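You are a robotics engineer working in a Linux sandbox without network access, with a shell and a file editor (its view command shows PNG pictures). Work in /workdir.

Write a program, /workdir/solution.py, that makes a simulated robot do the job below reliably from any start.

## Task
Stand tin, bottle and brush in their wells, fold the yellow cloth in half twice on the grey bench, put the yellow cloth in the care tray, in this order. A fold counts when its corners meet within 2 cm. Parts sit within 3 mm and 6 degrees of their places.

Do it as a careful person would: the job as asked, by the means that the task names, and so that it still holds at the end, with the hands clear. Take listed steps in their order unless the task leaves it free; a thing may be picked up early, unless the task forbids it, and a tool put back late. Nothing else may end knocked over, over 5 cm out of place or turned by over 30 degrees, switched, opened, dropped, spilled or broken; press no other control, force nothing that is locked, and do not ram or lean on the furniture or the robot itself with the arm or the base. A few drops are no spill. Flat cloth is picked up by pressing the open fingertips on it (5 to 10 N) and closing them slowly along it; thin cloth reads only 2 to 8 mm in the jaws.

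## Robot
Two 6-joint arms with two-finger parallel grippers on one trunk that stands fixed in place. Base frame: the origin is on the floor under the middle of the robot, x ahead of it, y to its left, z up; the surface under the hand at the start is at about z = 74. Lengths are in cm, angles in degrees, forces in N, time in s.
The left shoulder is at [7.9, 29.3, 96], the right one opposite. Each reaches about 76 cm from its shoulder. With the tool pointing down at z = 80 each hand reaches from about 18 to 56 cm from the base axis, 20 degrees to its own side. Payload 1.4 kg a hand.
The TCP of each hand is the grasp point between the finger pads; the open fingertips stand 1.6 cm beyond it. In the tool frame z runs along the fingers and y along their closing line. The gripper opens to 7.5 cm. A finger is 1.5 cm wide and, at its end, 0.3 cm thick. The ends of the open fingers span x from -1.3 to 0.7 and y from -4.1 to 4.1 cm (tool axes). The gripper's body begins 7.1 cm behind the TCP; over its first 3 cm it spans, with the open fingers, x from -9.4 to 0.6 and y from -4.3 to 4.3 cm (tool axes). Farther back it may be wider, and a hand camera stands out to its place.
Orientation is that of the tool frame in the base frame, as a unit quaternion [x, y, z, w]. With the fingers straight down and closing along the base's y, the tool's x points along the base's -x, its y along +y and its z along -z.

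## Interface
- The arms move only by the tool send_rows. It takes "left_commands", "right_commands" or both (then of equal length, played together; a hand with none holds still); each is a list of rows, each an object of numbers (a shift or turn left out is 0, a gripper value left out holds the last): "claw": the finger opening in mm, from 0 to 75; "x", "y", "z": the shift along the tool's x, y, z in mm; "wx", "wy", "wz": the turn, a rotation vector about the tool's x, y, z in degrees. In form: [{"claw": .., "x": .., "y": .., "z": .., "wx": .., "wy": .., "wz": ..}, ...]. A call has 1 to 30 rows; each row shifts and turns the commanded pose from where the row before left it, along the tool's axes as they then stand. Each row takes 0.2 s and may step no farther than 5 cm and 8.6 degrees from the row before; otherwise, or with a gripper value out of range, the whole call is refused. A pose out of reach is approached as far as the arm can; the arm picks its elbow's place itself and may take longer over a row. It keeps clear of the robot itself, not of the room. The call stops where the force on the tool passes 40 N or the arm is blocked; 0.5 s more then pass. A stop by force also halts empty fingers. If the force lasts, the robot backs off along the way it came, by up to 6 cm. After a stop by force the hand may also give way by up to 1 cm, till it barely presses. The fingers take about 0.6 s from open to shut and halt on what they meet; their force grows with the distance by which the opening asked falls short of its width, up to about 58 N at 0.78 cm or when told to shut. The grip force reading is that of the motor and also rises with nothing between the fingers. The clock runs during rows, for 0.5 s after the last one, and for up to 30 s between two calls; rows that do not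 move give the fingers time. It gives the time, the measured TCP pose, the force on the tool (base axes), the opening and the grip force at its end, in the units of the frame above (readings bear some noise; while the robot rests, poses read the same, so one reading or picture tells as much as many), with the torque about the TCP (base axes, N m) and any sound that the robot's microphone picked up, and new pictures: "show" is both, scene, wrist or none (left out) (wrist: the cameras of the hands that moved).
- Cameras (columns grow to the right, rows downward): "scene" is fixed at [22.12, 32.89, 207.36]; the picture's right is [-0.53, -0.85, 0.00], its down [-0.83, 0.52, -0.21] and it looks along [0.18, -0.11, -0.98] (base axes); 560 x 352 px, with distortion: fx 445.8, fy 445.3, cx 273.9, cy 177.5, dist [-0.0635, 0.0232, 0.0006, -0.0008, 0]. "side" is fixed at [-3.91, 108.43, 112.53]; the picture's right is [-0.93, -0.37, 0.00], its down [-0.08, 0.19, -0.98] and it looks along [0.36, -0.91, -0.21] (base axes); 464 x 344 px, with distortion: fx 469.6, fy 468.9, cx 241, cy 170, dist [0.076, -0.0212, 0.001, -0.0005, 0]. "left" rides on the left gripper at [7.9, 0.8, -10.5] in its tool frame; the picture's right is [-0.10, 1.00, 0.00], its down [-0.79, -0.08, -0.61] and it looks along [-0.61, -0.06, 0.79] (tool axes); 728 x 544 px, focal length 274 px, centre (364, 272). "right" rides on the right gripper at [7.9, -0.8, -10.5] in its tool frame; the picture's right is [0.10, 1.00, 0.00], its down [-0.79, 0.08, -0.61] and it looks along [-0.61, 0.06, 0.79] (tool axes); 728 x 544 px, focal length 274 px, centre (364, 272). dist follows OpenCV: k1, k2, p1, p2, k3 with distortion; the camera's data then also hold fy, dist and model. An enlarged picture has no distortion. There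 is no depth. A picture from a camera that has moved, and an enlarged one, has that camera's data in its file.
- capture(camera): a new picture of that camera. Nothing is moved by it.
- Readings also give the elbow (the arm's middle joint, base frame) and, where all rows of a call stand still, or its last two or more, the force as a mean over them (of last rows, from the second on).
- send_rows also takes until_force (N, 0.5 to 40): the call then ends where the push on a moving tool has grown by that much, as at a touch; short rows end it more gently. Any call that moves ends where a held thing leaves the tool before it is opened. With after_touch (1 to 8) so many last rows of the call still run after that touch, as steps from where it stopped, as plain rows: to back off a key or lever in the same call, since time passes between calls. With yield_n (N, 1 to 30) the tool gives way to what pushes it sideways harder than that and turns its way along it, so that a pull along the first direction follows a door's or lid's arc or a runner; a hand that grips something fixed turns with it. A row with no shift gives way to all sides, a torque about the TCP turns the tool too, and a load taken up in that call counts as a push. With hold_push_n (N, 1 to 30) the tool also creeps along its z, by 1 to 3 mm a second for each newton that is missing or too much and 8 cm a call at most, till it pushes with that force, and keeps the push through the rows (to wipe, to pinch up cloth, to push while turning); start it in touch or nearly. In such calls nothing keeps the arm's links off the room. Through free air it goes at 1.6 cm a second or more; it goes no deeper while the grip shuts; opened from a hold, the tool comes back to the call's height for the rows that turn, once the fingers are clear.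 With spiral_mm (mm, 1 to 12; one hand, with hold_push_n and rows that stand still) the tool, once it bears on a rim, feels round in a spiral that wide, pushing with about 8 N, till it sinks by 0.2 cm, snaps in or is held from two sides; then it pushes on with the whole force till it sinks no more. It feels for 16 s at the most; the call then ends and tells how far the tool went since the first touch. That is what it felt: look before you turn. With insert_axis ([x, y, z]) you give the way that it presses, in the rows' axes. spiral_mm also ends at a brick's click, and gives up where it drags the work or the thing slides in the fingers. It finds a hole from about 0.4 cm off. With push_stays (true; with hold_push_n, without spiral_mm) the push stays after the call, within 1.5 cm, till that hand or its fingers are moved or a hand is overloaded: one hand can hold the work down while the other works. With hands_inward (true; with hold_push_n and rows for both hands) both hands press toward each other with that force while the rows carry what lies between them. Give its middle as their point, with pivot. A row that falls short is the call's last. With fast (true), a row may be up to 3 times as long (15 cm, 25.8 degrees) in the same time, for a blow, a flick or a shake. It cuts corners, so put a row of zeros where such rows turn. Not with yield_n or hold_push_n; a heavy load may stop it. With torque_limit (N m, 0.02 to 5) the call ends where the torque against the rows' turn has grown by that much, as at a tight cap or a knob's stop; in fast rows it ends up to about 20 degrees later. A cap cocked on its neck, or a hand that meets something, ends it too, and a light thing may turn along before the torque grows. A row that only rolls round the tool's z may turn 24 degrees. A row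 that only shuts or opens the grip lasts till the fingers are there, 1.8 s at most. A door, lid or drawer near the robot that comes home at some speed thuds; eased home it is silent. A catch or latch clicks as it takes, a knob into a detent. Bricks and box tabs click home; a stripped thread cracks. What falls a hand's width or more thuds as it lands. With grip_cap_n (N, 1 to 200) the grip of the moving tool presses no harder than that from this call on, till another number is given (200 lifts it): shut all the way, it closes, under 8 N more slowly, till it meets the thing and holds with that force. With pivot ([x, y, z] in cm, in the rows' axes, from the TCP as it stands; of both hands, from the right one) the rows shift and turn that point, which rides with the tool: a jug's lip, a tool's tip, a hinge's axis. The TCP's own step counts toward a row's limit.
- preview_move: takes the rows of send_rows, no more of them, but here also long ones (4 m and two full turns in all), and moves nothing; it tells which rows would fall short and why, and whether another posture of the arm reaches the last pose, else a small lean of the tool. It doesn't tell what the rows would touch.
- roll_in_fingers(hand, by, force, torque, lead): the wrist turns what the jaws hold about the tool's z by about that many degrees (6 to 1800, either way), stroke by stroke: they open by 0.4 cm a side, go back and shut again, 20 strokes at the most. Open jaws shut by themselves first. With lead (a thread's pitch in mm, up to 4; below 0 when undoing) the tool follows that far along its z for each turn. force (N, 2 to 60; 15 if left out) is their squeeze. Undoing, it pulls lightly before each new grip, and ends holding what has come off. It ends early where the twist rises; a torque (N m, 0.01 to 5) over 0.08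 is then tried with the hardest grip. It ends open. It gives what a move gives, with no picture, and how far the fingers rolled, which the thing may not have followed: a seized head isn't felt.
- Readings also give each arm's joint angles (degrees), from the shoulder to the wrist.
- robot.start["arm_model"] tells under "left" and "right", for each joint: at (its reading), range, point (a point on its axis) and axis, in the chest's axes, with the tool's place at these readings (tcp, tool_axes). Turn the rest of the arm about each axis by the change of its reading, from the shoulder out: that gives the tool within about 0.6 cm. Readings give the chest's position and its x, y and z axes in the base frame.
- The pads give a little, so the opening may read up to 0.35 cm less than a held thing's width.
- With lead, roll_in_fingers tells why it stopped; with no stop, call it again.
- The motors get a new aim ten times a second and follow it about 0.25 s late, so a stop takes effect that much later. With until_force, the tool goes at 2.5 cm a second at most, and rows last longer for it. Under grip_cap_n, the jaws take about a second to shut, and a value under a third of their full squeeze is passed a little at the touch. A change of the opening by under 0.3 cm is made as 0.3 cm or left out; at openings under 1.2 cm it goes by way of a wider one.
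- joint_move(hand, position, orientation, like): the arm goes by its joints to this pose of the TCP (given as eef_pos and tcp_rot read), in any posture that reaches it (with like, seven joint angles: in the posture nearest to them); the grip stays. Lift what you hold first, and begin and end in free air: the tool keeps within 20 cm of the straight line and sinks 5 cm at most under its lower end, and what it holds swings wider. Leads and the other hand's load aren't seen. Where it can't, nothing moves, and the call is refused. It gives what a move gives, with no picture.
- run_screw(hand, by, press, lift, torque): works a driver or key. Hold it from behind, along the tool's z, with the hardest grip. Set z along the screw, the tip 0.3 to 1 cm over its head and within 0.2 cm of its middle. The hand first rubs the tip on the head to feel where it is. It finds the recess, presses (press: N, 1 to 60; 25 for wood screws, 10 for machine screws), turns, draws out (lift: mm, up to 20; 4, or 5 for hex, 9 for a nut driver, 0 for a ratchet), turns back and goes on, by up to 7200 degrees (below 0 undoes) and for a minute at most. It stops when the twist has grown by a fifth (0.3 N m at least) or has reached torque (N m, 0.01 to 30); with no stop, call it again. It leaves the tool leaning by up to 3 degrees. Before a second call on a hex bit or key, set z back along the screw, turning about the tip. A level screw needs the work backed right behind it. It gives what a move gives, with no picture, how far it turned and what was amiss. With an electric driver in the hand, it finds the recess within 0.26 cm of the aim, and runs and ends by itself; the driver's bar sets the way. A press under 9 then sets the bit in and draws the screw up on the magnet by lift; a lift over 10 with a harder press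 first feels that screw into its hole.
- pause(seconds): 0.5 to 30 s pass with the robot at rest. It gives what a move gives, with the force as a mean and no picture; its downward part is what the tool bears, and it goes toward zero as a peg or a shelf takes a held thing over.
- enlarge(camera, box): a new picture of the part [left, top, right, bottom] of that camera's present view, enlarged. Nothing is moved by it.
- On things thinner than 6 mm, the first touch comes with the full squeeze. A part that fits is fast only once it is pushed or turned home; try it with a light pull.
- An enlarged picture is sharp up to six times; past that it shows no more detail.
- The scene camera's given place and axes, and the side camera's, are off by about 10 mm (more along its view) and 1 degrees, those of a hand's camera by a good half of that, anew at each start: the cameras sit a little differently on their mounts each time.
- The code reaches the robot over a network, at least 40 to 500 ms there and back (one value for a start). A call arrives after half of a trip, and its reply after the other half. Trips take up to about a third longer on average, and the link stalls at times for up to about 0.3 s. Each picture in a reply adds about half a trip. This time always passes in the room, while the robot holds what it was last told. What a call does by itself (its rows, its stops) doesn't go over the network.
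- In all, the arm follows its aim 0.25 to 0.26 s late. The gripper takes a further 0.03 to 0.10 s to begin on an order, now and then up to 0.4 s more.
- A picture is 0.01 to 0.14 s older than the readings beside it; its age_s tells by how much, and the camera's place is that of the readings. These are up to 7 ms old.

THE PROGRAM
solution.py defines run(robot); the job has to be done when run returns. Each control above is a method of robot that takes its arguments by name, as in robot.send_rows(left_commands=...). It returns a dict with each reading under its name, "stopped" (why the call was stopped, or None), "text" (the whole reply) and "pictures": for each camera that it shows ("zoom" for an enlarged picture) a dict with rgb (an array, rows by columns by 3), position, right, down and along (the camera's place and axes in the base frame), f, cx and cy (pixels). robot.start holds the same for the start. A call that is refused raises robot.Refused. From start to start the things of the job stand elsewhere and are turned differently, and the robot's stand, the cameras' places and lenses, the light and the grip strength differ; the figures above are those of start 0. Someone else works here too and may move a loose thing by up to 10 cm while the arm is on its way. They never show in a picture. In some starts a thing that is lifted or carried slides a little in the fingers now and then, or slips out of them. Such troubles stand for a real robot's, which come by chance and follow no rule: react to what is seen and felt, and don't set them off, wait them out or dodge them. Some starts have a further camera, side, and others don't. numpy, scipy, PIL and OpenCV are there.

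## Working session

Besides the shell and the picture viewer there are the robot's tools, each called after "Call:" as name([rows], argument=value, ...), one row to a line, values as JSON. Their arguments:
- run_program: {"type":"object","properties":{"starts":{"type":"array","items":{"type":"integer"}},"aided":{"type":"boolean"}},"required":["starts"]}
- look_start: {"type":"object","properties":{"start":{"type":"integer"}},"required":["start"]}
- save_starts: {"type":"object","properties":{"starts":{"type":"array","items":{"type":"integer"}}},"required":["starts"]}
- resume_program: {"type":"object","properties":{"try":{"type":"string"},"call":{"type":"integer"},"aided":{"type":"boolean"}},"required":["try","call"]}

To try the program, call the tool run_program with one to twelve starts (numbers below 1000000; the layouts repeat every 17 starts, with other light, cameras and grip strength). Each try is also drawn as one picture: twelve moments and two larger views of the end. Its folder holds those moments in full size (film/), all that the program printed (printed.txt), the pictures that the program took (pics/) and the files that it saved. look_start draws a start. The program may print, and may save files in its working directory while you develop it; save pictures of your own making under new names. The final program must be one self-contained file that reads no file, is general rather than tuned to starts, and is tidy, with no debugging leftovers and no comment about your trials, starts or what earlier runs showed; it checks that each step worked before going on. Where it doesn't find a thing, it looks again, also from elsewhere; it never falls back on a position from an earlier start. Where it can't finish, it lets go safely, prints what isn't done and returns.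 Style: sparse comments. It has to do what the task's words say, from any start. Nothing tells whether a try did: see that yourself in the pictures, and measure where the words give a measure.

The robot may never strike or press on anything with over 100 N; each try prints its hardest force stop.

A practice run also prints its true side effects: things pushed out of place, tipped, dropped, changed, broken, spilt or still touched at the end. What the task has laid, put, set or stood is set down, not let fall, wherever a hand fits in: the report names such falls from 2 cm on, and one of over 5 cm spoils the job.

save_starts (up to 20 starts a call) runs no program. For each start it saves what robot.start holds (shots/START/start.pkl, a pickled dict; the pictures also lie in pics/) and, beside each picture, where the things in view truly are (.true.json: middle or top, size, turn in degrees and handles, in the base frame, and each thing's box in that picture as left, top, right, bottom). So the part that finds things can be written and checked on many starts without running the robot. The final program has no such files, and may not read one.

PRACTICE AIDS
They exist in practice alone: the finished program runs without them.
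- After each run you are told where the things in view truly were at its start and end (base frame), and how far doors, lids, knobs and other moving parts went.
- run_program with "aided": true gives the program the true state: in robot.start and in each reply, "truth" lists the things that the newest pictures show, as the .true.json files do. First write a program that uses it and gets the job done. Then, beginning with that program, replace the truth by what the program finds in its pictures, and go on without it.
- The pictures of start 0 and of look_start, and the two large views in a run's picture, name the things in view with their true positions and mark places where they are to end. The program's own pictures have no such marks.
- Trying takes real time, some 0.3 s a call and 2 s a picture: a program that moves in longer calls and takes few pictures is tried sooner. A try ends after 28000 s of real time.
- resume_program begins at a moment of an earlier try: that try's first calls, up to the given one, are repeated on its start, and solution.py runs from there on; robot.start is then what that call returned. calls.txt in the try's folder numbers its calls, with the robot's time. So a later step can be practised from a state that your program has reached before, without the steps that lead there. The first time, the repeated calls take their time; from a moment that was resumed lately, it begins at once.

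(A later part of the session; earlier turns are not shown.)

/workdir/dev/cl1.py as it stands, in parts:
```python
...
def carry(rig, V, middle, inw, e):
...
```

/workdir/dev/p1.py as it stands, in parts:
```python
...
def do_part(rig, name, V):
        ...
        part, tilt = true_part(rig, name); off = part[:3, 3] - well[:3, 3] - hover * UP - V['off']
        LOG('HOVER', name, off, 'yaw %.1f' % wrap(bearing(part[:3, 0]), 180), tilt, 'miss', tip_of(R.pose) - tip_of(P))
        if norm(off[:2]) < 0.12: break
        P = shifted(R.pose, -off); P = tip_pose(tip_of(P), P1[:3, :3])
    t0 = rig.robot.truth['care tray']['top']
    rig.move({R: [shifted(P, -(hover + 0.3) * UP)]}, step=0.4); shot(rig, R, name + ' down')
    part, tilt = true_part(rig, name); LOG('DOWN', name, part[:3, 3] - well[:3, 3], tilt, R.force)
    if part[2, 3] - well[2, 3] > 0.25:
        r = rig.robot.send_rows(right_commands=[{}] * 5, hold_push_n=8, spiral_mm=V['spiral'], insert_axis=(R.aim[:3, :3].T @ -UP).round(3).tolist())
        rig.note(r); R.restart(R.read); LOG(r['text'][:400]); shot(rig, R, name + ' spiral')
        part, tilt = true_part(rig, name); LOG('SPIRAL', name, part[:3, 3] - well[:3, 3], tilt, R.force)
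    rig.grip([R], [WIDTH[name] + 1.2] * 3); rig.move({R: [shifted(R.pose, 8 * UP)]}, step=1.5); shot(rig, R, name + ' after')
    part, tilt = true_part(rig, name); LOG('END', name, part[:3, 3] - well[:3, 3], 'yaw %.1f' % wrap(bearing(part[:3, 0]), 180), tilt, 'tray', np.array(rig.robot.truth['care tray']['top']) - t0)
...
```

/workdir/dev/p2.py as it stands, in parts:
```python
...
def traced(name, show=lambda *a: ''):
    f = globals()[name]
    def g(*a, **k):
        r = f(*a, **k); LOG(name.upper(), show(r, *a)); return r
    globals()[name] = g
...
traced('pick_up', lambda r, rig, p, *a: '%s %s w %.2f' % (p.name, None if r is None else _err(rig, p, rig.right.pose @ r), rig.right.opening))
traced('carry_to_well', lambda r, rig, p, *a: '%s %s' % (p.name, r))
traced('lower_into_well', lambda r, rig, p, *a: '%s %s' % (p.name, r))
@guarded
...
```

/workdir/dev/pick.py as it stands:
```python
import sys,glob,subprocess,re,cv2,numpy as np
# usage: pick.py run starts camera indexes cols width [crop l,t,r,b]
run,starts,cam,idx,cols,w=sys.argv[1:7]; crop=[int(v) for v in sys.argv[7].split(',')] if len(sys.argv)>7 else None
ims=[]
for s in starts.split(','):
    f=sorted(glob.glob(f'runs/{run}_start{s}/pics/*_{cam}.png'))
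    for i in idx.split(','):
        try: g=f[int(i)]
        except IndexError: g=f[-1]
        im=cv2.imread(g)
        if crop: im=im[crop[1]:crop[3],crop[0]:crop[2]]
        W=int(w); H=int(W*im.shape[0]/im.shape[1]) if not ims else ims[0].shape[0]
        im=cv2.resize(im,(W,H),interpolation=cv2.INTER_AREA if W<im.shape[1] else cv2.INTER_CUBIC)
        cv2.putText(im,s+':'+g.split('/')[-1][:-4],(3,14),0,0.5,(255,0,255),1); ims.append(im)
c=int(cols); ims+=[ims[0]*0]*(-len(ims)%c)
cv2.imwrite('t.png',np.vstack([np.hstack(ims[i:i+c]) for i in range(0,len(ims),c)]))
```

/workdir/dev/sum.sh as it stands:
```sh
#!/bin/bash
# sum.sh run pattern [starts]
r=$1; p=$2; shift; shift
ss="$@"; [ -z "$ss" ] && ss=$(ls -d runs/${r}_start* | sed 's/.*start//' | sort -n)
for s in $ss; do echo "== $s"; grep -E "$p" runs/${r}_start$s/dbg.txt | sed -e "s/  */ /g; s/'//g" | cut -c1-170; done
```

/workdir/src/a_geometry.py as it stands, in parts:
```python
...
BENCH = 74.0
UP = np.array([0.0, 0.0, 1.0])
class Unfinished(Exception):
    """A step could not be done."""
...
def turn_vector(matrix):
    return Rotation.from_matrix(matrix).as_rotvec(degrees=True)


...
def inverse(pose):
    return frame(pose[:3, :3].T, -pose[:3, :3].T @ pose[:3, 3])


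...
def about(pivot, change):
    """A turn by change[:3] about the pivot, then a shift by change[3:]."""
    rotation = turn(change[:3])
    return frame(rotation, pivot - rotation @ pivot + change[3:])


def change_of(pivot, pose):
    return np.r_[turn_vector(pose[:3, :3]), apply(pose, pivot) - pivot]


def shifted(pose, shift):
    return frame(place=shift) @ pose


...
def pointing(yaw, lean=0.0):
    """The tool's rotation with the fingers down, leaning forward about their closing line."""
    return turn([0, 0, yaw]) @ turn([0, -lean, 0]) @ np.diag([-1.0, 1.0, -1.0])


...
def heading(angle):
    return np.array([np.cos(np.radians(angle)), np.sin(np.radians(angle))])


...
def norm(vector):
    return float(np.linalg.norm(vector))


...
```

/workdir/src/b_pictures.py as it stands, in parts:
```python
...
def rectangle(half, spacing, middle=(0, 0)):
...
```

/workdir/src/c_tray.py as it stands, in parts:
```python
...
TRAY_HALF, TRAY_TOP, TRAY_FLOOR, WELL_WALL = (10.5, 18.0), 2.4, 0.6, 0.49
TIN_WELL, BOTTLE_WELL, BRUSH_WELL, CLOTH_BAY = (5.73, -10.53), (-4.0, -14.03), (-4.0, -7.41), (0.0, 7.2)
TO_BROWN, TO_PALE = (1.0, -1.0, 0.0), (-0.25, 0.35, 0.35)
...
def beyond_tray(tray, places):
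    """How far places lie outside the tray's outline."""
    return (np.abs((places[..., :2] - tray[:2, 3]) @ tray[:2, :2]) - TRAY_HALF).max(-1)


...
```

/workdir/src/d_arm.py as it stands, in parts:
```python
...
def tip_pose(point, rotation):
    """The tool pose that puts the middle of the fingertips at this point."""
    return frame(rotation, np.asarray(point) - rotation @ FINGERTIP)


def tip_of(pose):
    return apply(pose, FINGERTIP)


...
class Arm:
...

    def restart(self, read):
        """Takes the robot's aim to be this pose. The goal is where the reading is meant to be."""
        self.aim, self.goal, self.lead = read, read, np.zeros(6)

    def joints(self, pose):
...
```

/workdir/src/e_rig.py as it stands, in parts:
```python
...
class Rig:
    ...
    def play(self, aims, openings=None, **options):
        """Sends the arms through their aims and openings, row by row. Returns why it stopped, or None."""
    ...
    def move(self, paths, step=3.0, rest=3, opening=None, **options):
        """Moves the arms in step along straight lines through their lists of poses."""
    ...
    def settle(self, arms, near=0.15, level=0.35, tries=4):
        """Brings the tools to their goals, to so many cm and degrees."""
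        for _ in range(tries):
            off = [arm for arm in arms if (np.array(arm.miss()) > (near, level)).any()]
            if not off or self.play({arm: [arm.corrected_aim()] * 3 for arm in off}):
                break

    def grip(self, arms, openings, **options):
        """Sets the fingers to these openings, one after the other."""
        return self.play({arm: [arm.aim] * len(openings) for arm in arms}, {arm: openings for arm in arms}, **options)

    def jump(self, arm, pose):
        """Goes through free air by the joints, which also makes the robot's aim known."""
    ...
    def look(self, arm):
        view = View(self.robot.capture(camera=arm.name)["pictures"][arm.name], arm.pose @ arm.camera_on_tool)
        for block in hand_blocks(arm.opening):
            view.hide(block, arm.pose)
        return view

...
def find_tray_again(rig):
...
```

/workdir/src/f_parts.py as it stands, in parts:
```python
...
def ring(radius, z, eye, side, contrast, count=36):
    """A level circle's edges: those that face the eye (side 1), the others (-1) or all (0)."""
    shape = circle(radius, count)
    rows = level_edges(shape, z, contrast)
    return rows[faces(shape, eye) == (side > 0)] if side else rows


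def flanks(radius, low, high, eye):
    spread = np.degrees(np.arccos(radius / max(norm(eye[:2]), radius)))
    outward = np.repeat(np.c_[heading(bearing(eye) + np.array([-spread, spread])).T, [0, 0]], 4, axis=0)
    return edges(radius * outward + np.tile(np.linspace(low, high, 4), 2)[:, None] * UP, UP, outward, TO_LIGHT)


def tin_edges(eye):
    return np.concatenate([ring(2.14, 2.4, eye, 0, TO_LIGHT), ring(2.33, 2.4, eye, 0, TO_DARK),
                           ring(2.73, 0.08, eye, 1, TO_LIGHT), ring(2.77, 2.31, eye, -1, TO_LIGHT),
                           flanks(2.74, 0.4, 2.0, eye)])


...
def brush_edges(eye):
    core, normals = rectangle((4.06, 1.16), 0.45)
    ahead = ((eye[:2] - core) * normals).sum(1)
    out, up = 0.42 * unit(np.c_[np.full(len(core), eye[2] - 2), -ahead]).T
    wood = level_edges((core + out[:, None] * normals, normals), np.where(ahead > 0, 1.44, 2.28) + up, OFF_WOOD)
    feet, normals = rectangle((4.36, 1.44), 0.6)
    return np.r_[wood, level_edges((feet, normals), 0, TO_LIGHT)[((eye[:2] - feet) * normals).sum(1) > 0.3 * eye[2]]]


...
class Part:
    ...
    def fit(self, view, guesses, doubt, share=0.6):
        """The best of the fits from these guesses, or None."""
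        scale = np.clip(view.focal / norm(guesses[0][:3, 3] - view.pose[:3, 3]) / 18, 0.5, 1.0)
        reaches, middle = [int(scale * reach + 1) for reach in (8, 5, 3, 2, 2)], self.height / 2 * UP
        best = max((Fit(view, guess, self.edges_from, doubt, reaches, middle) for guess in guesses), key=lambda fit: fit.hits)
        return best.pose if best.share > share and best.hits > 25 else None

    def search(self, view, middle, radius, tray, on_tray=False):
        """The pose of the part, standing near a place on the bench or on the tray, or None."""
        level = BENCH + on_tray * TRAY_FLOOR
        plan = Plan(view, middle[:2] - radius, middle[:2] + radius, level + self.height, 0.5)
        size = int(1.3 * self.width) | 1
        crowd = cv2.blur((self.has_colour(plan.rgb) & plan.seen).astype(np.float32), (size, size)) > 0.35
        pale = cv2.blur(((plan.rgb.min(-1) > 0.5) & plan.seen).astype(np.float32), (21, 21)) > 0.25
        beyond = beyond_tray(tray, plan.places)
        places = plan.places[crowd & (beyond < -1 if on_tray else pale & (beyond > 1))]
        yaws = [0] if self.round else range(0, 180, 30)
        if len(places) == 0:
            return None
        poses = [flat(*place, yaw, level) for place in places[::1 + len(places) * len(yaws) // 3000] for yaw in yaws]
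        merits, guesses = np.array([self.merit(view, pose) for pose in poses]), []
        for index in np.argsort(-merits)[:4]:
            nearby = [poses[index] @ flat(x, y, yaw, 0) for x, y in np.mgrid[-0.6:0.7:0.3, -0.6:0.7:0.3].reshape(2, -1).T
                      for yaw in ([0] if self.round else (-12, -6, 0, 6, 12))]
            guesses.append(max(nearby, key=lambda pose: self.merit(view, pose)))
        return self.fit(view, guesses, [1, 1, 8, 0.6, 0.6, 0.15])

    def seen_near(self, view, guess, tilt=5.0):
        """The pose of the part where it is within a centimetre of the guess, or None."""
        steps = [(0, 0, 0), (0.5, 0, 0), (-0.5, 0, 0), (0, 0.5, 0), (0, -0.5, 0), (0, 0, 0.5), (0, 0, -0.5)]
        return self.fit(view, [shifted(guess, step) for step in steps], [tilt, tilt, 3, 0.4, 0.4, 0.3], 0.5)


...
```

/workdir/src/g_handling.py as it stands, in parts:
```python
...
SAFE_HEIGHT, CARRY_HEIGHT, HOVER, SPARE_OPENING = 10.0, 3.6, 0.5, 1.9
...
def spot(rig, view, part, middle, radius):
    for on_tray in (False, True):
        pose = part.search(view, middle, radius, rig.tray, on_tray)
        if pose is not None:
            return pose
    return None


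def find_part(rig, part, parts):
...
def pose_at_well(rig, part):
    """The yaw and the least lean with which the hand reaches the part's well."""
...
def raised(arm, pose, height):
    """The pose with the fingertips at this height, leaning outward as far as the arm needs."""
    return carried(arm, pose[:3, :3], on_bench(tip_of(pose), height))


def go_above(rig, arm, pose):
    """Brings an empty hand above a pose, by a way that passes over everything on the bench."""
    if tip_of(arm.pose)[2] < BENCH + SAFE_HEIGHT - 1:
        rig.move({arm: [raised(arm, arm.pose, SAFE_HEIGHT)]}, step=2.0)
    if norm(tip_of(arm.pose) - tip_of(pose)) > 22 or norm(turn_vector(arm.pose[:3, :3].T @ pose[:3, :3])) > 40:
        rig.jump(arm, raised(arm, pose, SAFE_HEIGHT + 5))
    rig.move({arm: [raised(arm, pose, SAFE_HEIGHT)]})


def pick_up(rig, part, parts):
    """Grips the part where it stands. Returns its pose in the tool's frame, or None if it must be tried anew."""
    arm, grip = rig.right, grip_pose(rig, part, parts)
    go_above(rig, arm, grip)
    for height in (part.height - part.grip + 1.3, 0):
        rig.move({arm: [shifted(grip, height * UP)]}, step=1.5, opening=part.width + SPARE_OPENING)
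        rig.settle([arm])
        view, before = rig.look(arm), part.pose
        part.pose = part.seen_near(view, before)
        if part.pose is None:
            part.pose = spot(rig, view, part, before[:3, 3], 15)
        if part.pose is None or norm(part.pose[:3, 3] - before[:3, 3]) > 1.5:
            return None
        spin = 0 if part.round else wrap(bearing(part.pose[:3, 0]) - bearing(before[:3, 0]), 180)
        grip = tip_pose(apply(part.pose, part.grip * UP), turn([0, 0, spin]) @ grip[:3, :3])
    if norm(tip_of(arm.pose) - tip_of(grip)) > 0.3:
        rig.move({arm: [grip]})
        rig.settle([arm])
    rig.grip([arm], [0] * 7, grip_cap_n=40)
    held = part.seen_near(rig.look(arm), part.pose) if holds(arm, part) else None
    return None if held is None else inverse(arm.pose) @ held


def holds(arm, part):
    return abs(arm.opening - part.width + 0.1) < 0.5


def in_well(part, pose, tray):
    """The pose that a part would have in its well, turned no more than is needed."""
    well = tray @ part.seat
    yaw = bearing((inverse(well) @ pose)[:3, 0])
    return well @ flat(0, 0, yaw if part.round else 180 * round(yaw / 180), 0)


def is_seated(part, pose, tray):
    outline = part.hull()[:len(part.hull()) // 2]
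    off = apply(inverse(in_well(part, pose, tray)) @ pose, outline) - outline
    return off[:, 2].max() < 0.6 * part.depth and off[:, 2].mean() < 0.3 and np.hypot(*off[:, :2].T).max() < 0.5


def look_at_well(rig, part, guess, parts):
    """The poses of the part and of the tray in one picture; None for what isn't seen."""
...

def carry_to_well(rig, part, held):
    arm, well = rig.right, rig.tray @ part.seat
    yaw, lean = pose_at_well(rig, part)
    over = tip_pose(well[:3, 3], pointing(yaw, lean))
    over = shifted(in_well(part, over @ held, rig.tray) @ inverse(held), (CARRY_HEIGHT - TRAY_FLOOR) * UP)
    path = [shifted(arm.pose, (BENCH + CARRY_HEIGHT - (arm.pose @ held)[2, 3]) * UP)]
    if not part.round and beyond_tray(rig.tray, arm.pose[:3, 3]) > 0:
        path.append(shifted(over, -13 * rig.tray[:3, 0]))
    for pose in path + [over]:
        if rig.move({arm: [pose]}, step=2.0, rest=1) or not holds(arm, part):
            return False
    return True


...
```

```bash
cd /workdir; dev/sum.sh 025 '^(DONE|UNF|PICK_UP.*None|.*False$|.*MISSING|[A-Za-z]*Error)' | grep -v 'LOOK_AT_WELL.*seen' | tr '\n' ' ' | sed 's/== /\n/g'; python3 - <<'E'
import glob,re,numpy as np
for n in ('tin','bottle','brush'):
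    E=[];S=[]
    for f in glob.glob('runs/025_start*/dbg.txt'):
        for l in open(f):
            if l.startswith('LOOK_AT_WELL '+n+' seen'):
                a=[np.array(x.split(),float) for x in re.findall(r'\[([^\]]*)\]',l)]; (E if a[1][2]>0.9 else S).append(a[2])
    print(n,len(E),np.mean(E,0).round(2),np.std(E,0).round(2),len(S),np.mean(S,0).round(2),np.std(S,0).round(2))
E
grep -c spiral runs/025_start*/dbg.txt | sed 's/runs.025_start//; s/.dbg.txt//' | tr '\n' ' '
```

```text
1 PICK_UP brush None w 3.11 LOOK_AT_WELL brush MISSING True False true [-0.1 -0.09 0.7 ] tilt 0 LOWER_INTO_WELL brush False UNFINISHED lost 
3 PICK_UP brush None w 3.11 PICK_UP brush None w 3.14 PICK_UP brush None w 3.11 PICK_UP brush None w 3.11 PICK_UP brush None w 3.11 PICK_UP brush None w 3.11 PICK_UP brush None w 3.11 PICK_UP brush None w 3.11 UNFINISHED the brush could not be stood in its well 
4 PICK_UP brush None w 3.12 PICK_UP brush None w 3.12 PICK_UP brush None w 3.11 PICK_UP brush None w 3.13 PICK_UP brush None w 3.13 PICK_UP brush None w 3.11 PICK_UP brush None w 3.11 PICK_UP brush None w 3.11 UNFINISHED the brush could not be stood in its well 
5 LOOK_AT_WELL bottle MISSING False True true [-7.93 0.99 -0.3 ] tilt 6 LOWER_INTO_WELL bottle False UNFINISHED lost 
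6 LOOK_AT_WELL brush MISSING True False true [0. 0.01 1. ] tilt 0 LOWER_INTO_WELL brush False UNFINISHED lost 
7 CARRY_TO_WELL tin False UNFINISHED lost 
8 LOOK_AT_WELL tin MISSING True False true [-0.13 -0.07 0. ] tilt 0 LOWER_INTO_WELL tin False UNFINISHED lost 
10 PICK_UP brush None w 3.14 PICK_UP brush None w 3.10 PICK_UP brush None w 3.10 PICK_UP brush None w 3.10 PICK_UP brush None w 3.10 PICK_UP brush None w 3.10 PICK_UP brush None w 3.10 PICK_UP brush None w 3.10 UNFINISHED the brush could not be stood in its well 
11 LOOK_AT_WELL brush MISSING True False true [ 0.2 -0.19 0.9 ] tilt 1 LOWER_INTO_WELL brush False UNFINISHED lost 
12 LOOK_AT_WELL brush MISSING True False true [-0.2 0.01 0.9 ] tilt 2 LOWER_INTO_WELL brush False UNFINISHED lost 
13 LOOK_AT_WELL brush MISSING True False true [-0.2 0.11 0.9 ] tilt 1 LOWER_INTO_WELL brush False UNFINISHED lost 
14 LOOK_AT_WELL brush MISSING True False true [ 0. -0.09 1. ] tilt 2 LOWER_INTO_WELL brush False UNFINISHED lost tin 22 [ 0.12 -0.02 -0.02] [0.1  0.02 0.07] 29 [ 0.1   0.01 -0.02] [0.07 0.03 0.04]
bottle 23 [0.01 0.   0.05] [0.05 0.03 0.05] 18 [0.04 0.   0.03] [0.04 0.02 0.05]
brush 0 nan nan 0 nan nan
1:0 10:0 11:0 12:0 13:0 14:0 3:0 4:1 5:1 6:0 7:0 8:0 
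numpy/_core/fromnumeric.py:3860: RuntimeWarning: Mean of empty slice.
  return _methods._mean(a, axis=axis, dtype=dtype,
numpy/_core/_methods.py:144: RuntimeWarning: invalid value encountered in scalar divide
  ret = ret.dtype.type(ret / rcount)
numpy/_core/_methods.py:222: RuntimeWarning: Degrees of freedom <= 0 for slice
  ret = _var(a, axis=axis, dtype=dtype, out=out, ddof=ddof,
numpy/_core/_methods.py:180: RuntimeWarning: invalid value encountered in divide
  arrmean = um.true_divide(arrmean, div, out=arrmean,
numpy/_core/_methods.py:214: RuntimeWarning: invalid value encountered in scalar divide
  ret = ret.dtype.type(ret / rcount)
```

```bash
cd /workdir; tail -22 runs/025_start5/dbg.txt | cut -c1-200 | sed 's/real=[0-9.]* //; s/right_commands/rc/'; echo; tail -9 runs/025_start7/dbg.txt | cut -c1-300| sed 's/real=[0-9.]* //; s/right_commands/rc/'; echo; tail -9 runs/025_start8/dbg.txt | cut -c1-200| sed 's/real=[0-9.]* //; s/right_commands/rc/'; python3 dev/pick.py 025 5,8 right -5,-4,-3,-2,-1 5 400
```

```text
  #77 capture t=105.3 {'camera': 'right'} 
  #78 send_rows t=106.9 {'rc': 4} r p=[39.02, -39.61, 76.79] F=[-1.3, -0.1, 0.0] T=[0.02, -0.02, -0.04] w=5.15 g=0 
  #79 send_rows t=108.0 {'rc': 3} r p=[39.1, -39.46, 76.84] F=[-0.1, -0.1, -0.7] T=[0.0, 0.04, -0.03] w=5.15 g=0 
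  #80 send_rows t=109.2 {'rc': 3} r p=[39.12, -39.41, 76.83] F=[2.0, -0.4, -1.3] T=[-0.01, 0.02, -0.05] w=5.15 g=0 
  #81 send_rows t=110.4 {'rc': 3} r p=[38.58, -39.25, 76.56] F=[1.0, -0.4, -0.5] T=[-0.02, 0.04, 0.0] w=5.15 g=0 
  #82 send_rows t=111.6 {'rc': 3} r p=[39.18, -39.45, 76.86] F=[-2.0, 0.2, -0.5] T=[-0.02, 0.0, -0.03] w=5.15 g=0 
  #83 send_rows t=114.2 {'rc': 7, 'grip_cap_n': 40} r p=[39.31, -39.44, 76.87] F=[-0.2, 0.2, -0.4] T=[-0.02, 0.03, 0.0] w=3.02 g=36 
  #84 capture t=114.2 {'camera': 'right'} 
PICK_UP bottle [-0.1   0.03 -0.03] w 3.02
  #85 send_rows t=115.5 {'rc': 3} r p=[37.02, -39.41, 78.8] F=[0.7, 0.6, -1.6] T=[-0.01, -0.03, 0.01] w=3.02 g=35 
  #86 send_rows t=117.9 {'rc': 8} r p=[48.7, -38.98, 77.09] F=[-5.6, 0.9, 0.5] T=[-0.01, -0.06, 0.02] w=3.02 g=35 
CARRY_TO_WELL bottle True
  #87 send_rows t=120.3 {'rc': 9} r p=[46.87, -39.28, 77.12] F=[-3.1, 1.3, 3.9] T=[0.04, -0.15, -0.05] w=3.02 g=36 
  #88 send_rows t=122.1 {'rc': 6} r p=[47.52, -38.86, 77.12] F=[2.1, -1.7, 5.0] T=[-0.03, -0.04, 0.02] w=3.02 g=35 
  #89 send_rows t=123.3 {'rc': 3} r p=[48.25, -38.34, 77.1] F=[3.2, -2.3, 3.2] T=[-0.08, -0.02, 0.01] w=3.02 g=35 
  #90 send_rows t=124.5 {'rc': 3} r p=[48.26, -38.33, 77.1] F=[4.2, -2.2, 3.6] T=[-0.05, 0.0, 0.03] w=3.02 g=36 
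  #91 send_rows t=125.6 {'rc': 3} r p=[49.42, -38.22, 77.2] F=[-1.9, -0.1, 0.2] T=[-0.04, 0.05, 0.06] w=3.02 g=36 
  #92 send_rows t=126.8 {'rc': 3} r p=[49.36, -38.51, 77.2] F=[-3.3, -0.2, 0.3] T=[-0.05, 0.06, 0.0] w=3.02 g=35 
  #93 capture t=126.8 {'camera': 'right'} 
LOOK_AT_WELL bottle MISSING False True true [-7.93  0.99 -0.3 ] tilt 6
LOWER_INTO_WELL bottle False
UNFINISHED lost

  #33 send_rows t=35.7 {'rc': 3} r p=[38.95, -15.92, 77.19] F=[1.0, -0.2, -0.9] T=[-0.02, 0.01, 0.01] w=7.51 g=0 
  #34 send_rows t=36.9 {'rc': 3} r p=[39.04, -15.71, 77.26] F=[-0.1, -1.1, -0.8] T=[-0.03, 0.03, 0.03] w=7.51 g=0 
  #35 capture t=36.9 {'camera': 'right'} 
  #36 send_rows t=39.6 {'rc': 7, 'grip_cap_n': 40} r p=[39.24, -15.58, 77.4] F=[-0.3, -0.8, 0.4] T=[0.0, -0.02, 0.03] w=5.45 g=38 
  #37 capture t=39.6 {'camera': 'right'} 
PICK_UP tin [-0.06  0.26  0.1 ] w 5.45
  #38 send_rows t=41.6 {'rc': 3} r p=[39.33, -15.58, 80.93] F=[0.3, 0.1, -1.9] T=[0.0, -0.04, 0.03] w=2.30 g=0 stopped in row 3 (right hand): the held thing left the tool; the commanded pose is now the measured one
CARRY_TO_WELL tin False
UNFINISHED lost

  #43 send_rows t=62.9 {'rc': 3} r p=[62.66, -34.74, 77.68] F=[0.3, 0.2, -1.5] T=[-0.05, 0.08, 0.02] w=5.41 g=37 
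  #44 send_rows t=64.4 {'rc': 3} r p=[62.68, -34.76, 77.7] F=[-1.2, -0.6, -2.4] T=[0.0, 0.0, 0.0] w=5.41 g=37 
  #45 capture t=64.4 {'camera': 'right'} 
LOOK_AT_WELL tin seen [ 0.   -0.08  0.93] tilt 0.0 true [-0.13 -0.07  1.  ] tilt 1 err [ 0.13 -0.01 -0.07] seated False
  #46 send_rows t=67.2 {'rc': 7} r p=[62.59, -34.73, 76.65] F=[-1.6, -0.9, 2.5] T=[0.07, 0.07, 0.01] w=5.41 g=37 
  #47 capture t=67.2 {'camera': 'right'} 
LOOK_AT_WELL tin MISSING True False true [-0.13 -0.07  0.  ] tilt 0
LOWER_INTO_WELL tin False
UNFINISHED lost
```

View /workdir/t.png

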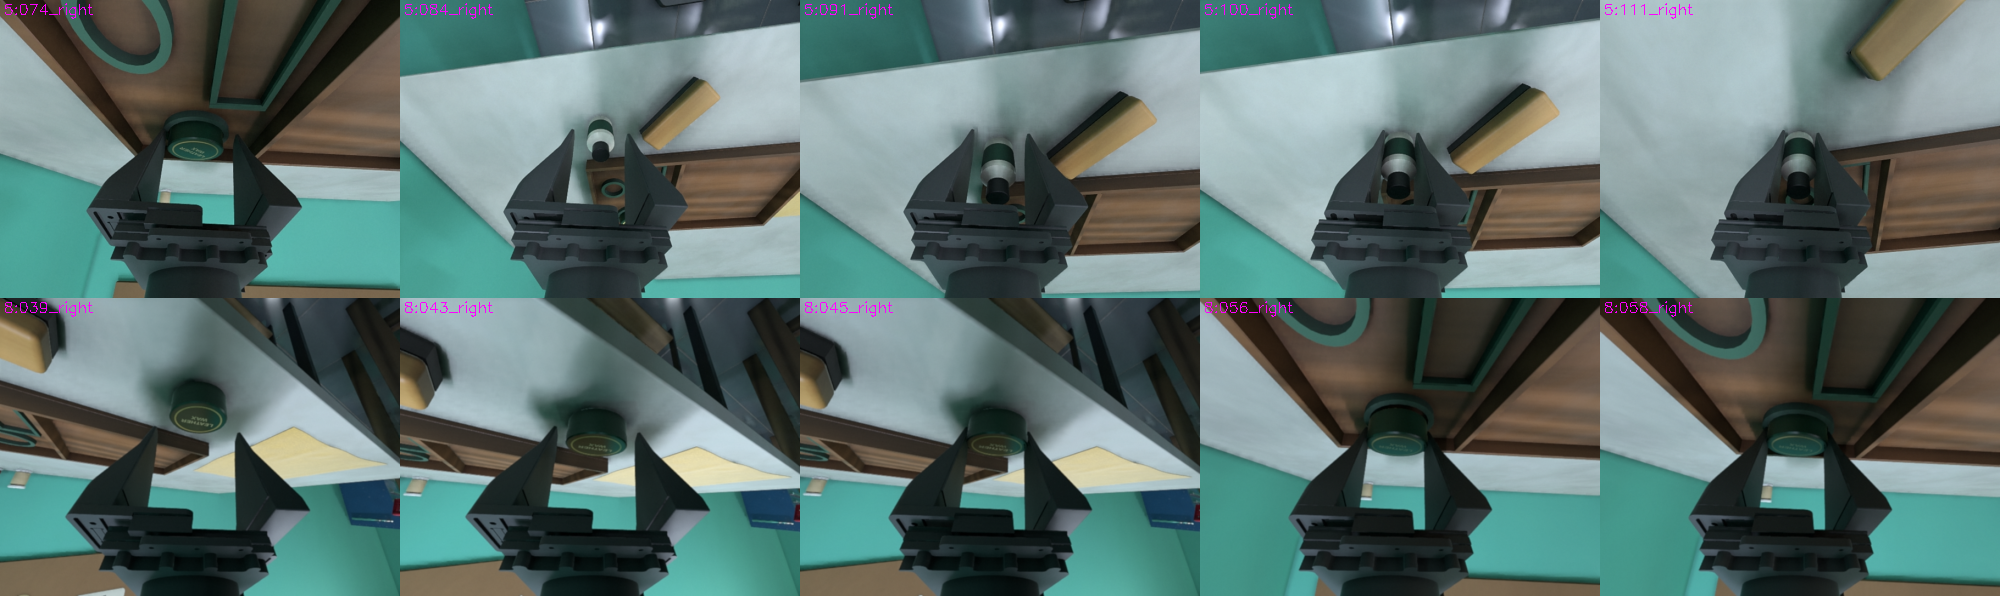

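```bash
cd /workdir; grep -l "left the tool" runs/*/dbg.txt | tr '\n' ' '; echo; grep -h "left the tool" runs/0[01]*/dbg.txt runs/02[01]*/dbg.txt | cut -c1-60,150-400 | head -8; grep -E 'joint_move|spiral' runs/025_start5/dbg.txt | cut -c1-70 | tail -4; grep -h -E '^(HOVER|DOWN) brush' runs/023_start{0,2,9,13,16}/dbg.txt | cut -c1-60
```

```text
runs/009_start0/dbg.txt runs/010_start4/dbg.txt runs/011_start10/dbg.txt runs/011_start11/dbg.txt runs/011_start3/dbg.txt runs/011_start4/dbg.txt runs/011_start8/dbg.txt runs/012_start0/dbg.txt runs/012_start1/dbg.txt runs/012_start8/dbg.txt runs/013_start9/dbg.txt runs/016_start9/dbg.txt runs/017_start0/dbg.txt runs/017_start11/dbg.txt runs/017_start3/dbg.txt runs/017_start4/dbg.txt runs/017_start8/dbg.txt runs/017_start9/dbg.txt runs/020_start0/dbg.txt runs/020_start2/dbg.txt runs/020_start3/dbg.txt runs/020_start5/dbg.txt runs/020_start8/dbg.txt runs/021_start0/dbg.txt runs/021_start10/dbg.txt runs/021_start3/dbg.txt runs/021_start4/dbg.txt runs/021_start5/dbg.txt runs/021_start9/dbg.txt runs/023_start9/dbg.txt runs/025_start7/dbg.txt 
  #45 send_rows t=63.0 real=12.6 {'left_commands': 8, 'show'topped in row 8 (left hand): the held thing left the tool; the commanded pose is now the measured one
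  #48 send_rows t=62.8 real=14.6 {'left_commands': 8, 'hold_ -0.05] w=1.45 g=2 stopped in row 7 (left hand): the held thing left the tool; the commanded pose is now the measured one
  #50 send_rows t=63.2 real=7.0 {'left_commands': 8, 'hold_p-0.02] w=1.63 g=1 stopped in row 6 (left hand): the held thing left the tool; the commanded pose is now the measured one
  #54 send_rows t=69.5 real=7.7 {'left_commands': 6, 'right_05, 0.03] w=0.00 g=45 r p=[42.38, -1.28, 76.51] F=[0.3, 0.6, -1.1] T=[0.02, -0.04, -0.05] w=0.20 g=59 stopped in row 6 (left hand): the held thing left the tool; the commanded pose is now the measured one
  #57 send_rows t=74.3 real=5.2 {'left_commands': 7, 'right_05, 0.07] w=0.00 g=40 r p=[41.85, 3.98, 77.37] F=[1.7, 1.7, -0.8] T=[0.02, -0.07, -0.01] w=0.22 g=52 stopped in row 4 (left hand): the held thing left the tool; the commanded pose is now the measured one
  #54 send_rows t=74.2 real=6.1 {'left_commands': 7, 'right_.03, 0.02] w=0.00 g=40 r p=[39.75, 6.96, 76.55] F=[0.3, -1.1, -0.6] T=[0.04, -0.03, -0.02] w=0.22 g=52 stopped in row 4 (left hand): the held thing left the tool; the commanded pose is now the measured one
  #57 send_rows t=84.0 real=9.1 {'left_commands': 7, 'right_.0, -0.01] w=0.00 g=31 r p=[37.45, 1.29, 77.06] F=[0.3, 0.8, -1.7] T=[0.03, 0.0, -0.01] w=0.07 g=57 stopped in row 4 (left hand): the held thing left the tool; the commanded pose is now the measured one
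  #55 send_rows t=58.3 real=3.6 {'left_commands': 7, 'show':5 stopped in row 4 (left hand): the held thing left the tool; the commanded pose is now the measured one
  #21 joint_move t=20.3 real=5.2 {'hand': 'right'} r p=[57.82, -30.3, 
  #24 joint_move t=23.0 real=4.6 {'hand': 'right'} r p=[53.6, -30.84, 
  #27 joint_move t=25.8 real=5.1 {'hand': 'right'} r p=[38.34, -23.35,
  #59 send_rows t=83.5 real=28.3 {'right_commands': 5, 'hold_push_n': 
HOVER brush [-0.2   0.01 -0.2 ] yaw -0.0 0 miss [-0.04 -0.04
HOVER brush [0.   0.01 0.  ] yaw -0.0 0 miss [-0.02  0.02 -0
DOWN brush [-0.2   0.01  0.  ] 0 [-0.2  0.1  3.7]
HOVER brush [ 0.22 -0.24  0.1 ] yaw 0.6 0 miss [-0.04 -0.04 
HOVER brush [ 0.01 -0.05 -0.1 ] yaw 0.6 0 miss [-0.01 -0.03 
DOWN brush [-0.2   0.11  0.  ] 0 [-1.   0.6  3. ]
HOVER brush [-0.1   0.21  0.  ] yaw 1.2 0 miss [0.03 0.03 0.
HOVER brush [-0.1   0.01  0.  ] yaw 1.2 0 miss [-0.02  0.02 
DOWN brush [-0.2   0.01  0.  ] 0 [-1.6  0.9  4.3]
HOVER brush [-0.14  0.11 -0.1 ] yaw 0.5 0 miss [-0.1   0.   
HOVER brush [-0.14  0.11  0.  ] yaw 0.5 0 miss [-0.09 -0.07 
HOVER brush [-0.04  0.01  0.  ] yaw 0.5 0 miss [-0.05  0.04 
DOWN brush [-0.1  -0.19  0.  ] 1 [ 0.4 -0.6  4.4]
HOVER brush [ 0.18 -0.18  0.1 ] yaw 0.6 0 miss [-0.02 -0.01 
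HOVER brush [-0.22 -0.09 -0.2 ] yaw 0.6 1 miss [-0.23  0.04 
HOVER brush [-0.12  0.01 -0.1 ] yaw 0.6 0 miss [-0.06 -0.04 
HOVER brush [-0.02  0.01  0.  ] yaw 0.6 0 miss [-0.06 -0.03 
DOWN brush [-0.2   0.11  0.  ] 0 [-0.3 -0.6  3.4]
```

```bash
cd /workdir; python3 - <<'E'
s=open('src/f_parts.py').read()
s=s.replace("rectangle((4.06, 1.16), 0.45)","rectangle((4.06, 1.16), 0.25)").replace("rectangle((4.36, 1.44), 0.6)","rectangle((4.36, 1.44), 0.4)")
s=s.replace("ring(2.14, 2.4","ring(2.13, 2.4").replace("ring(2.33, 2.4","ring(2.32, 2.4").replace("ring(2.73, 0.08","ring(2.715, 0.08").replace("ring(2.77, 2.31","ring(2.755, 2.31").replace("flanks(2.74","flanks(2.73")
s=s.replace("""        return self.fit(view, guesses, [1, 1, 8, 0.6, 0.6, 0.15])
""","""        pose = self.fit(view, guesses, [1, 1, 8, 0.6, 0.6, 0.15])
        if pose is None:
            tilts = [about(self.height * UP, np.r_[12 * heading(way), 0, 0, 0, 0.4]) for way in range(0, 360, 90)]
            pose = self.fit(view, [guess @ tilt for guess in guesses[:2] for tilt in tilts], [12, 12, 8, 1, 1, 0.6], 0.7)
        return pose
""").replace("best.hits > 25","best.hits > 22")
open('src/f_parts.py','w').write(s)
s=open('src/c_tray.py').read()
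s=s.replace("(5.73, -10.53)","(5.71, -10.53)")
open('src/c_tray.py','w').write(s)
s=open('src/d_arm.py').read()
s=s.replace('''    def restart(self, read):
        """Takes the robot's aim to be this pose. The goal is where the reading is meant to be."""
        self.aim, self.goal, self.lead = read, read, np.zeros(6)
''','''    def restart(self, read, sure=True):
        """Takes the robot's aim to be this pose. The goal is where the reading is meant to be."""
        self.aim, self.goal, self.lead, self.sure = read, read, np.zeros(6), sure
''')
open('src/d_arm.py','w').write(s)
s=open('src/g_handling.py').read()
s=s.replace("""    if norm(tip_of(arm.pose) - tip_of(pose)) > 22 or norm(turn_vector(arm.pose[:3, :3].T @ pose[:3, :3])) > 40:
""","""    change = change_of(arm.pose[:3, 3], pose @ inverse(arm.pose))
    if norm(change[:3]) > 40 or norm(change[3:]) > 22 or not arm.sure:
""")
s=s.replace("""    held = part.seen_near(rig.look(arm), part.pose) if holds(arm, part) else None
    return None if held is None else inverse(arm.pose) @ held
""","""    if not holds(arm, part):
        return None
    held, seen = inverse(arm.pose) @ part.pose, part.seen_near(rig.look(arm), part.pose)
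    return shifted(held, [0, -held[1, 3], 0]) if seen is None else inverse(arm.pose) @ seen
""")
s=s[:s.index('def carry_to_well')]+'''def carry(rig, part, held, goals):
    """Lifts the held part and takes it low over these poses. Returns whether it is still held."""
    arm = rig.right
    for index, pose in enumerate([arm.pose @ held] + goals):
        rig.move({arm: [shifted(pose, (BENCH + CARRY_HEIGHT - pose[2, 3]) * UP) @ inverse(held)]}, step=2.0, rest=2)
        if not holds(arm, part):
            return False
        if index == 0 and not arm.sure:
            rig.jump(arm, arm.pose)
        rig.settle([arm], 0.4, 1.5, 2)
    return holds(arm, part)


def way_to_well(rig, part, held):
    """The poses of the part on its way; the brush comes in lengthwise, past the bottle."""
    over = tip_pose((rig.tray @ part.seat)[:3, 3], pointing(*pose_at_well(rig, part)))
    goal = in_well(part, over @ held, rig.tray)
    if part.round or beyond_tray(rig.tray, rig.right.pose[:3, 3]) < 0:
        return [goal]
    return [shifted(goal, -13 * rig.tray[:3, 0]), goal]


def lower_into_well(rig, part, held, parts):
    """Sets the held part down in its well. Returns its pose in the tool's frame, and whether it is seated."""
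    arm, tray = rig.right, rig.tray

    def measured():
        nonlocal held, tray
        pose, tray = look_at_well(rig, part, arm.pose @ held, parts)
        held = held if pose is None else inverse(arm.pose) @ pose
        return tray is not None and holds(arm, part)

    def from_seat(height):
        return shifted(in_well(part, arm.pose @ held, tray), height * UP) @ inverse(held)

    for attempt in range(4):
        rig.move({arm: [from_seat(part.depth + HOVER)]}, step=1.0)
        rig.settle([arm], 0.08)
        if not measured():
            return held, False
        miss = change_of((arm.pose @ held)[:3, 3], from_seat(part.depth + HOVER) @ inverse(arm.pose))
        if norm(miss[3:5]) < 0.1 and norm(miss[:3]) < 2:
            break
    rig.move({arm: [from_seat(-0.3)]}, step=0.4)
    if not measured():
        return held, False
    if not is_seated(part, arm.pose @ held, tray):
        rig.play({arm: [arm.aim] * 5}, hold_push_n=8, spiral_mm=5, insert_axis=(-UP @ arm.aim[:3, :3]).tolist())
        arm.restart(arm.read, sure=False)
        if not measured():
            return held, False
    return held, is_seated(part, arm.pose @ held, tray)


def let_part_go(rig, part):
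    arm = rig.right
    rig.grip([arm], [part.width + 1.2] * 3)
    rig.move({arm: [raised(arm, arm.pose, tip_of(arm.pose)[2] - BENCH + part.height - part.grip + 3)]}, step=1.0)


def put_back(rig, part, held, way):
    """Takes the held part back along its way and sets it down where it stood."""
    if carry(rig, part, held, way[-2::-1] + [part.pose]):
        rig.move({rig.right: [shifted(part.pose, -0.2 * UP) @ inverse(held)]}, step=0.8)


def try_to_seat(rig, part, parts):
    arm, held = rig.right, pick_up(rig, part, parts)
    if held is None:
        rig.grip([arm], [part.width + SPARE_OPENING] * 2)
        return False
    way, seated = way_to_well(rig, part, held), False
    for attempt in range(3):
        if not seated and holds(arm, part) and carry(rig, part, held, way[-1:] if attempt else way):
            held, seated = lower_into_well(rig, part, held, parts)
    if holds(arm, part) and not seated:
        put_back(rig, part, held, way)
        let_part_go(rig, part)
        go_above(rig, arm, arm.pose)
        find_tray_again(rig)
        return False
    place = arm.pose @ held
    let_part_go(rig, part)
    if seated:
        part.pose, tray = look_at_well(rig, part, in_well(part, place, rig.tray), parts)
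        return part.pose is not None and tray is not None and is_seated(part, part.pose, tray)
    part.pose = spot(rig, rig.look(arm), part, place[:3, 3], 15)
    return False


def stand_in_well(rig, part, parts):
    for attempt in range(8):
        if part.pose is None:
            go_above(rig, rig.right, rig.right.pose)
            find_part(rig, part, parts)
        if is_seated(part, part.pose, rig.tray) or try_to_seat(rig, part, parts):
            return
    raise Unfinished("the %s could not be stood in its well" % part.name)


'''
open('src/g_handling.py','w').write(s)
s=open('dev/p2.py').read()
s=s.replace("traced('carry_to_well'","traced('carry'").replace("""traced('lower_into_well', lambda r, rig, p, *a: '%s %s' % (p.name, r))""","""traced('lower_into_well', lambda r, rig, p, *a: '%s %s' % (p.name, r[1]))""")
open('dev/p2.py','w').write(s)
E
dev/build.sh dev/dbg.py dev/p2.py; python3 -c "import solution"
cat > dev/psum.sh <<'F'
#!/bin/bash
for d in $(ls -d runs/$1_start* | sort -t t -k3 -n); do echo -n "${d#*start}: "; grep -E '^(DONE|UNF|PICK_UP.*None|(CARRY|LOWER).*False$|.*MISSING|[A-Za-z]*Error)|spiral|left the tool' $d/dbg.txt | sed -E 's/.*spiral.*/spiral/; s/.*t=([0-9.]*) real.*p=(\[[^]]*\]).*left the tool.*/SLIP \2/; s/ +/ /g; s/DONE.*/DONE/' | cut -c1-90 | tr '\n' '|'; echo; done
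python3 - $1 <<'E'
import glob,re,sys,numpy as np
for n in ('tin','bottle','brush'):
    E=[];S=[];T=[]
    for f in glob.glob('runs/%s_start*/dbg.txt'%sys.argv[1]):
        for l in open(f):
            if l.startswith('LOOK_AT_WELL '+n+' seen'):
                a=[np.array(x.split(),float) for x in re.findall(r'\[([^\]]*)\]',l)]; (E if a[1][2]>0.9 else S).append(a[2])
                if a[1][2]<0.1: T.append(a[1][:2])
    if E and S: print(n,len(E),np.mean(E,0).round(2),np.std(E,0).round(2),len(S),np.mean(S,0).round(2),np.std(S,0).round(2),'rest',np.mean(T,0).round(2))
E
F
chmod +x dev/psum.sh
```

```text
(no output)
```

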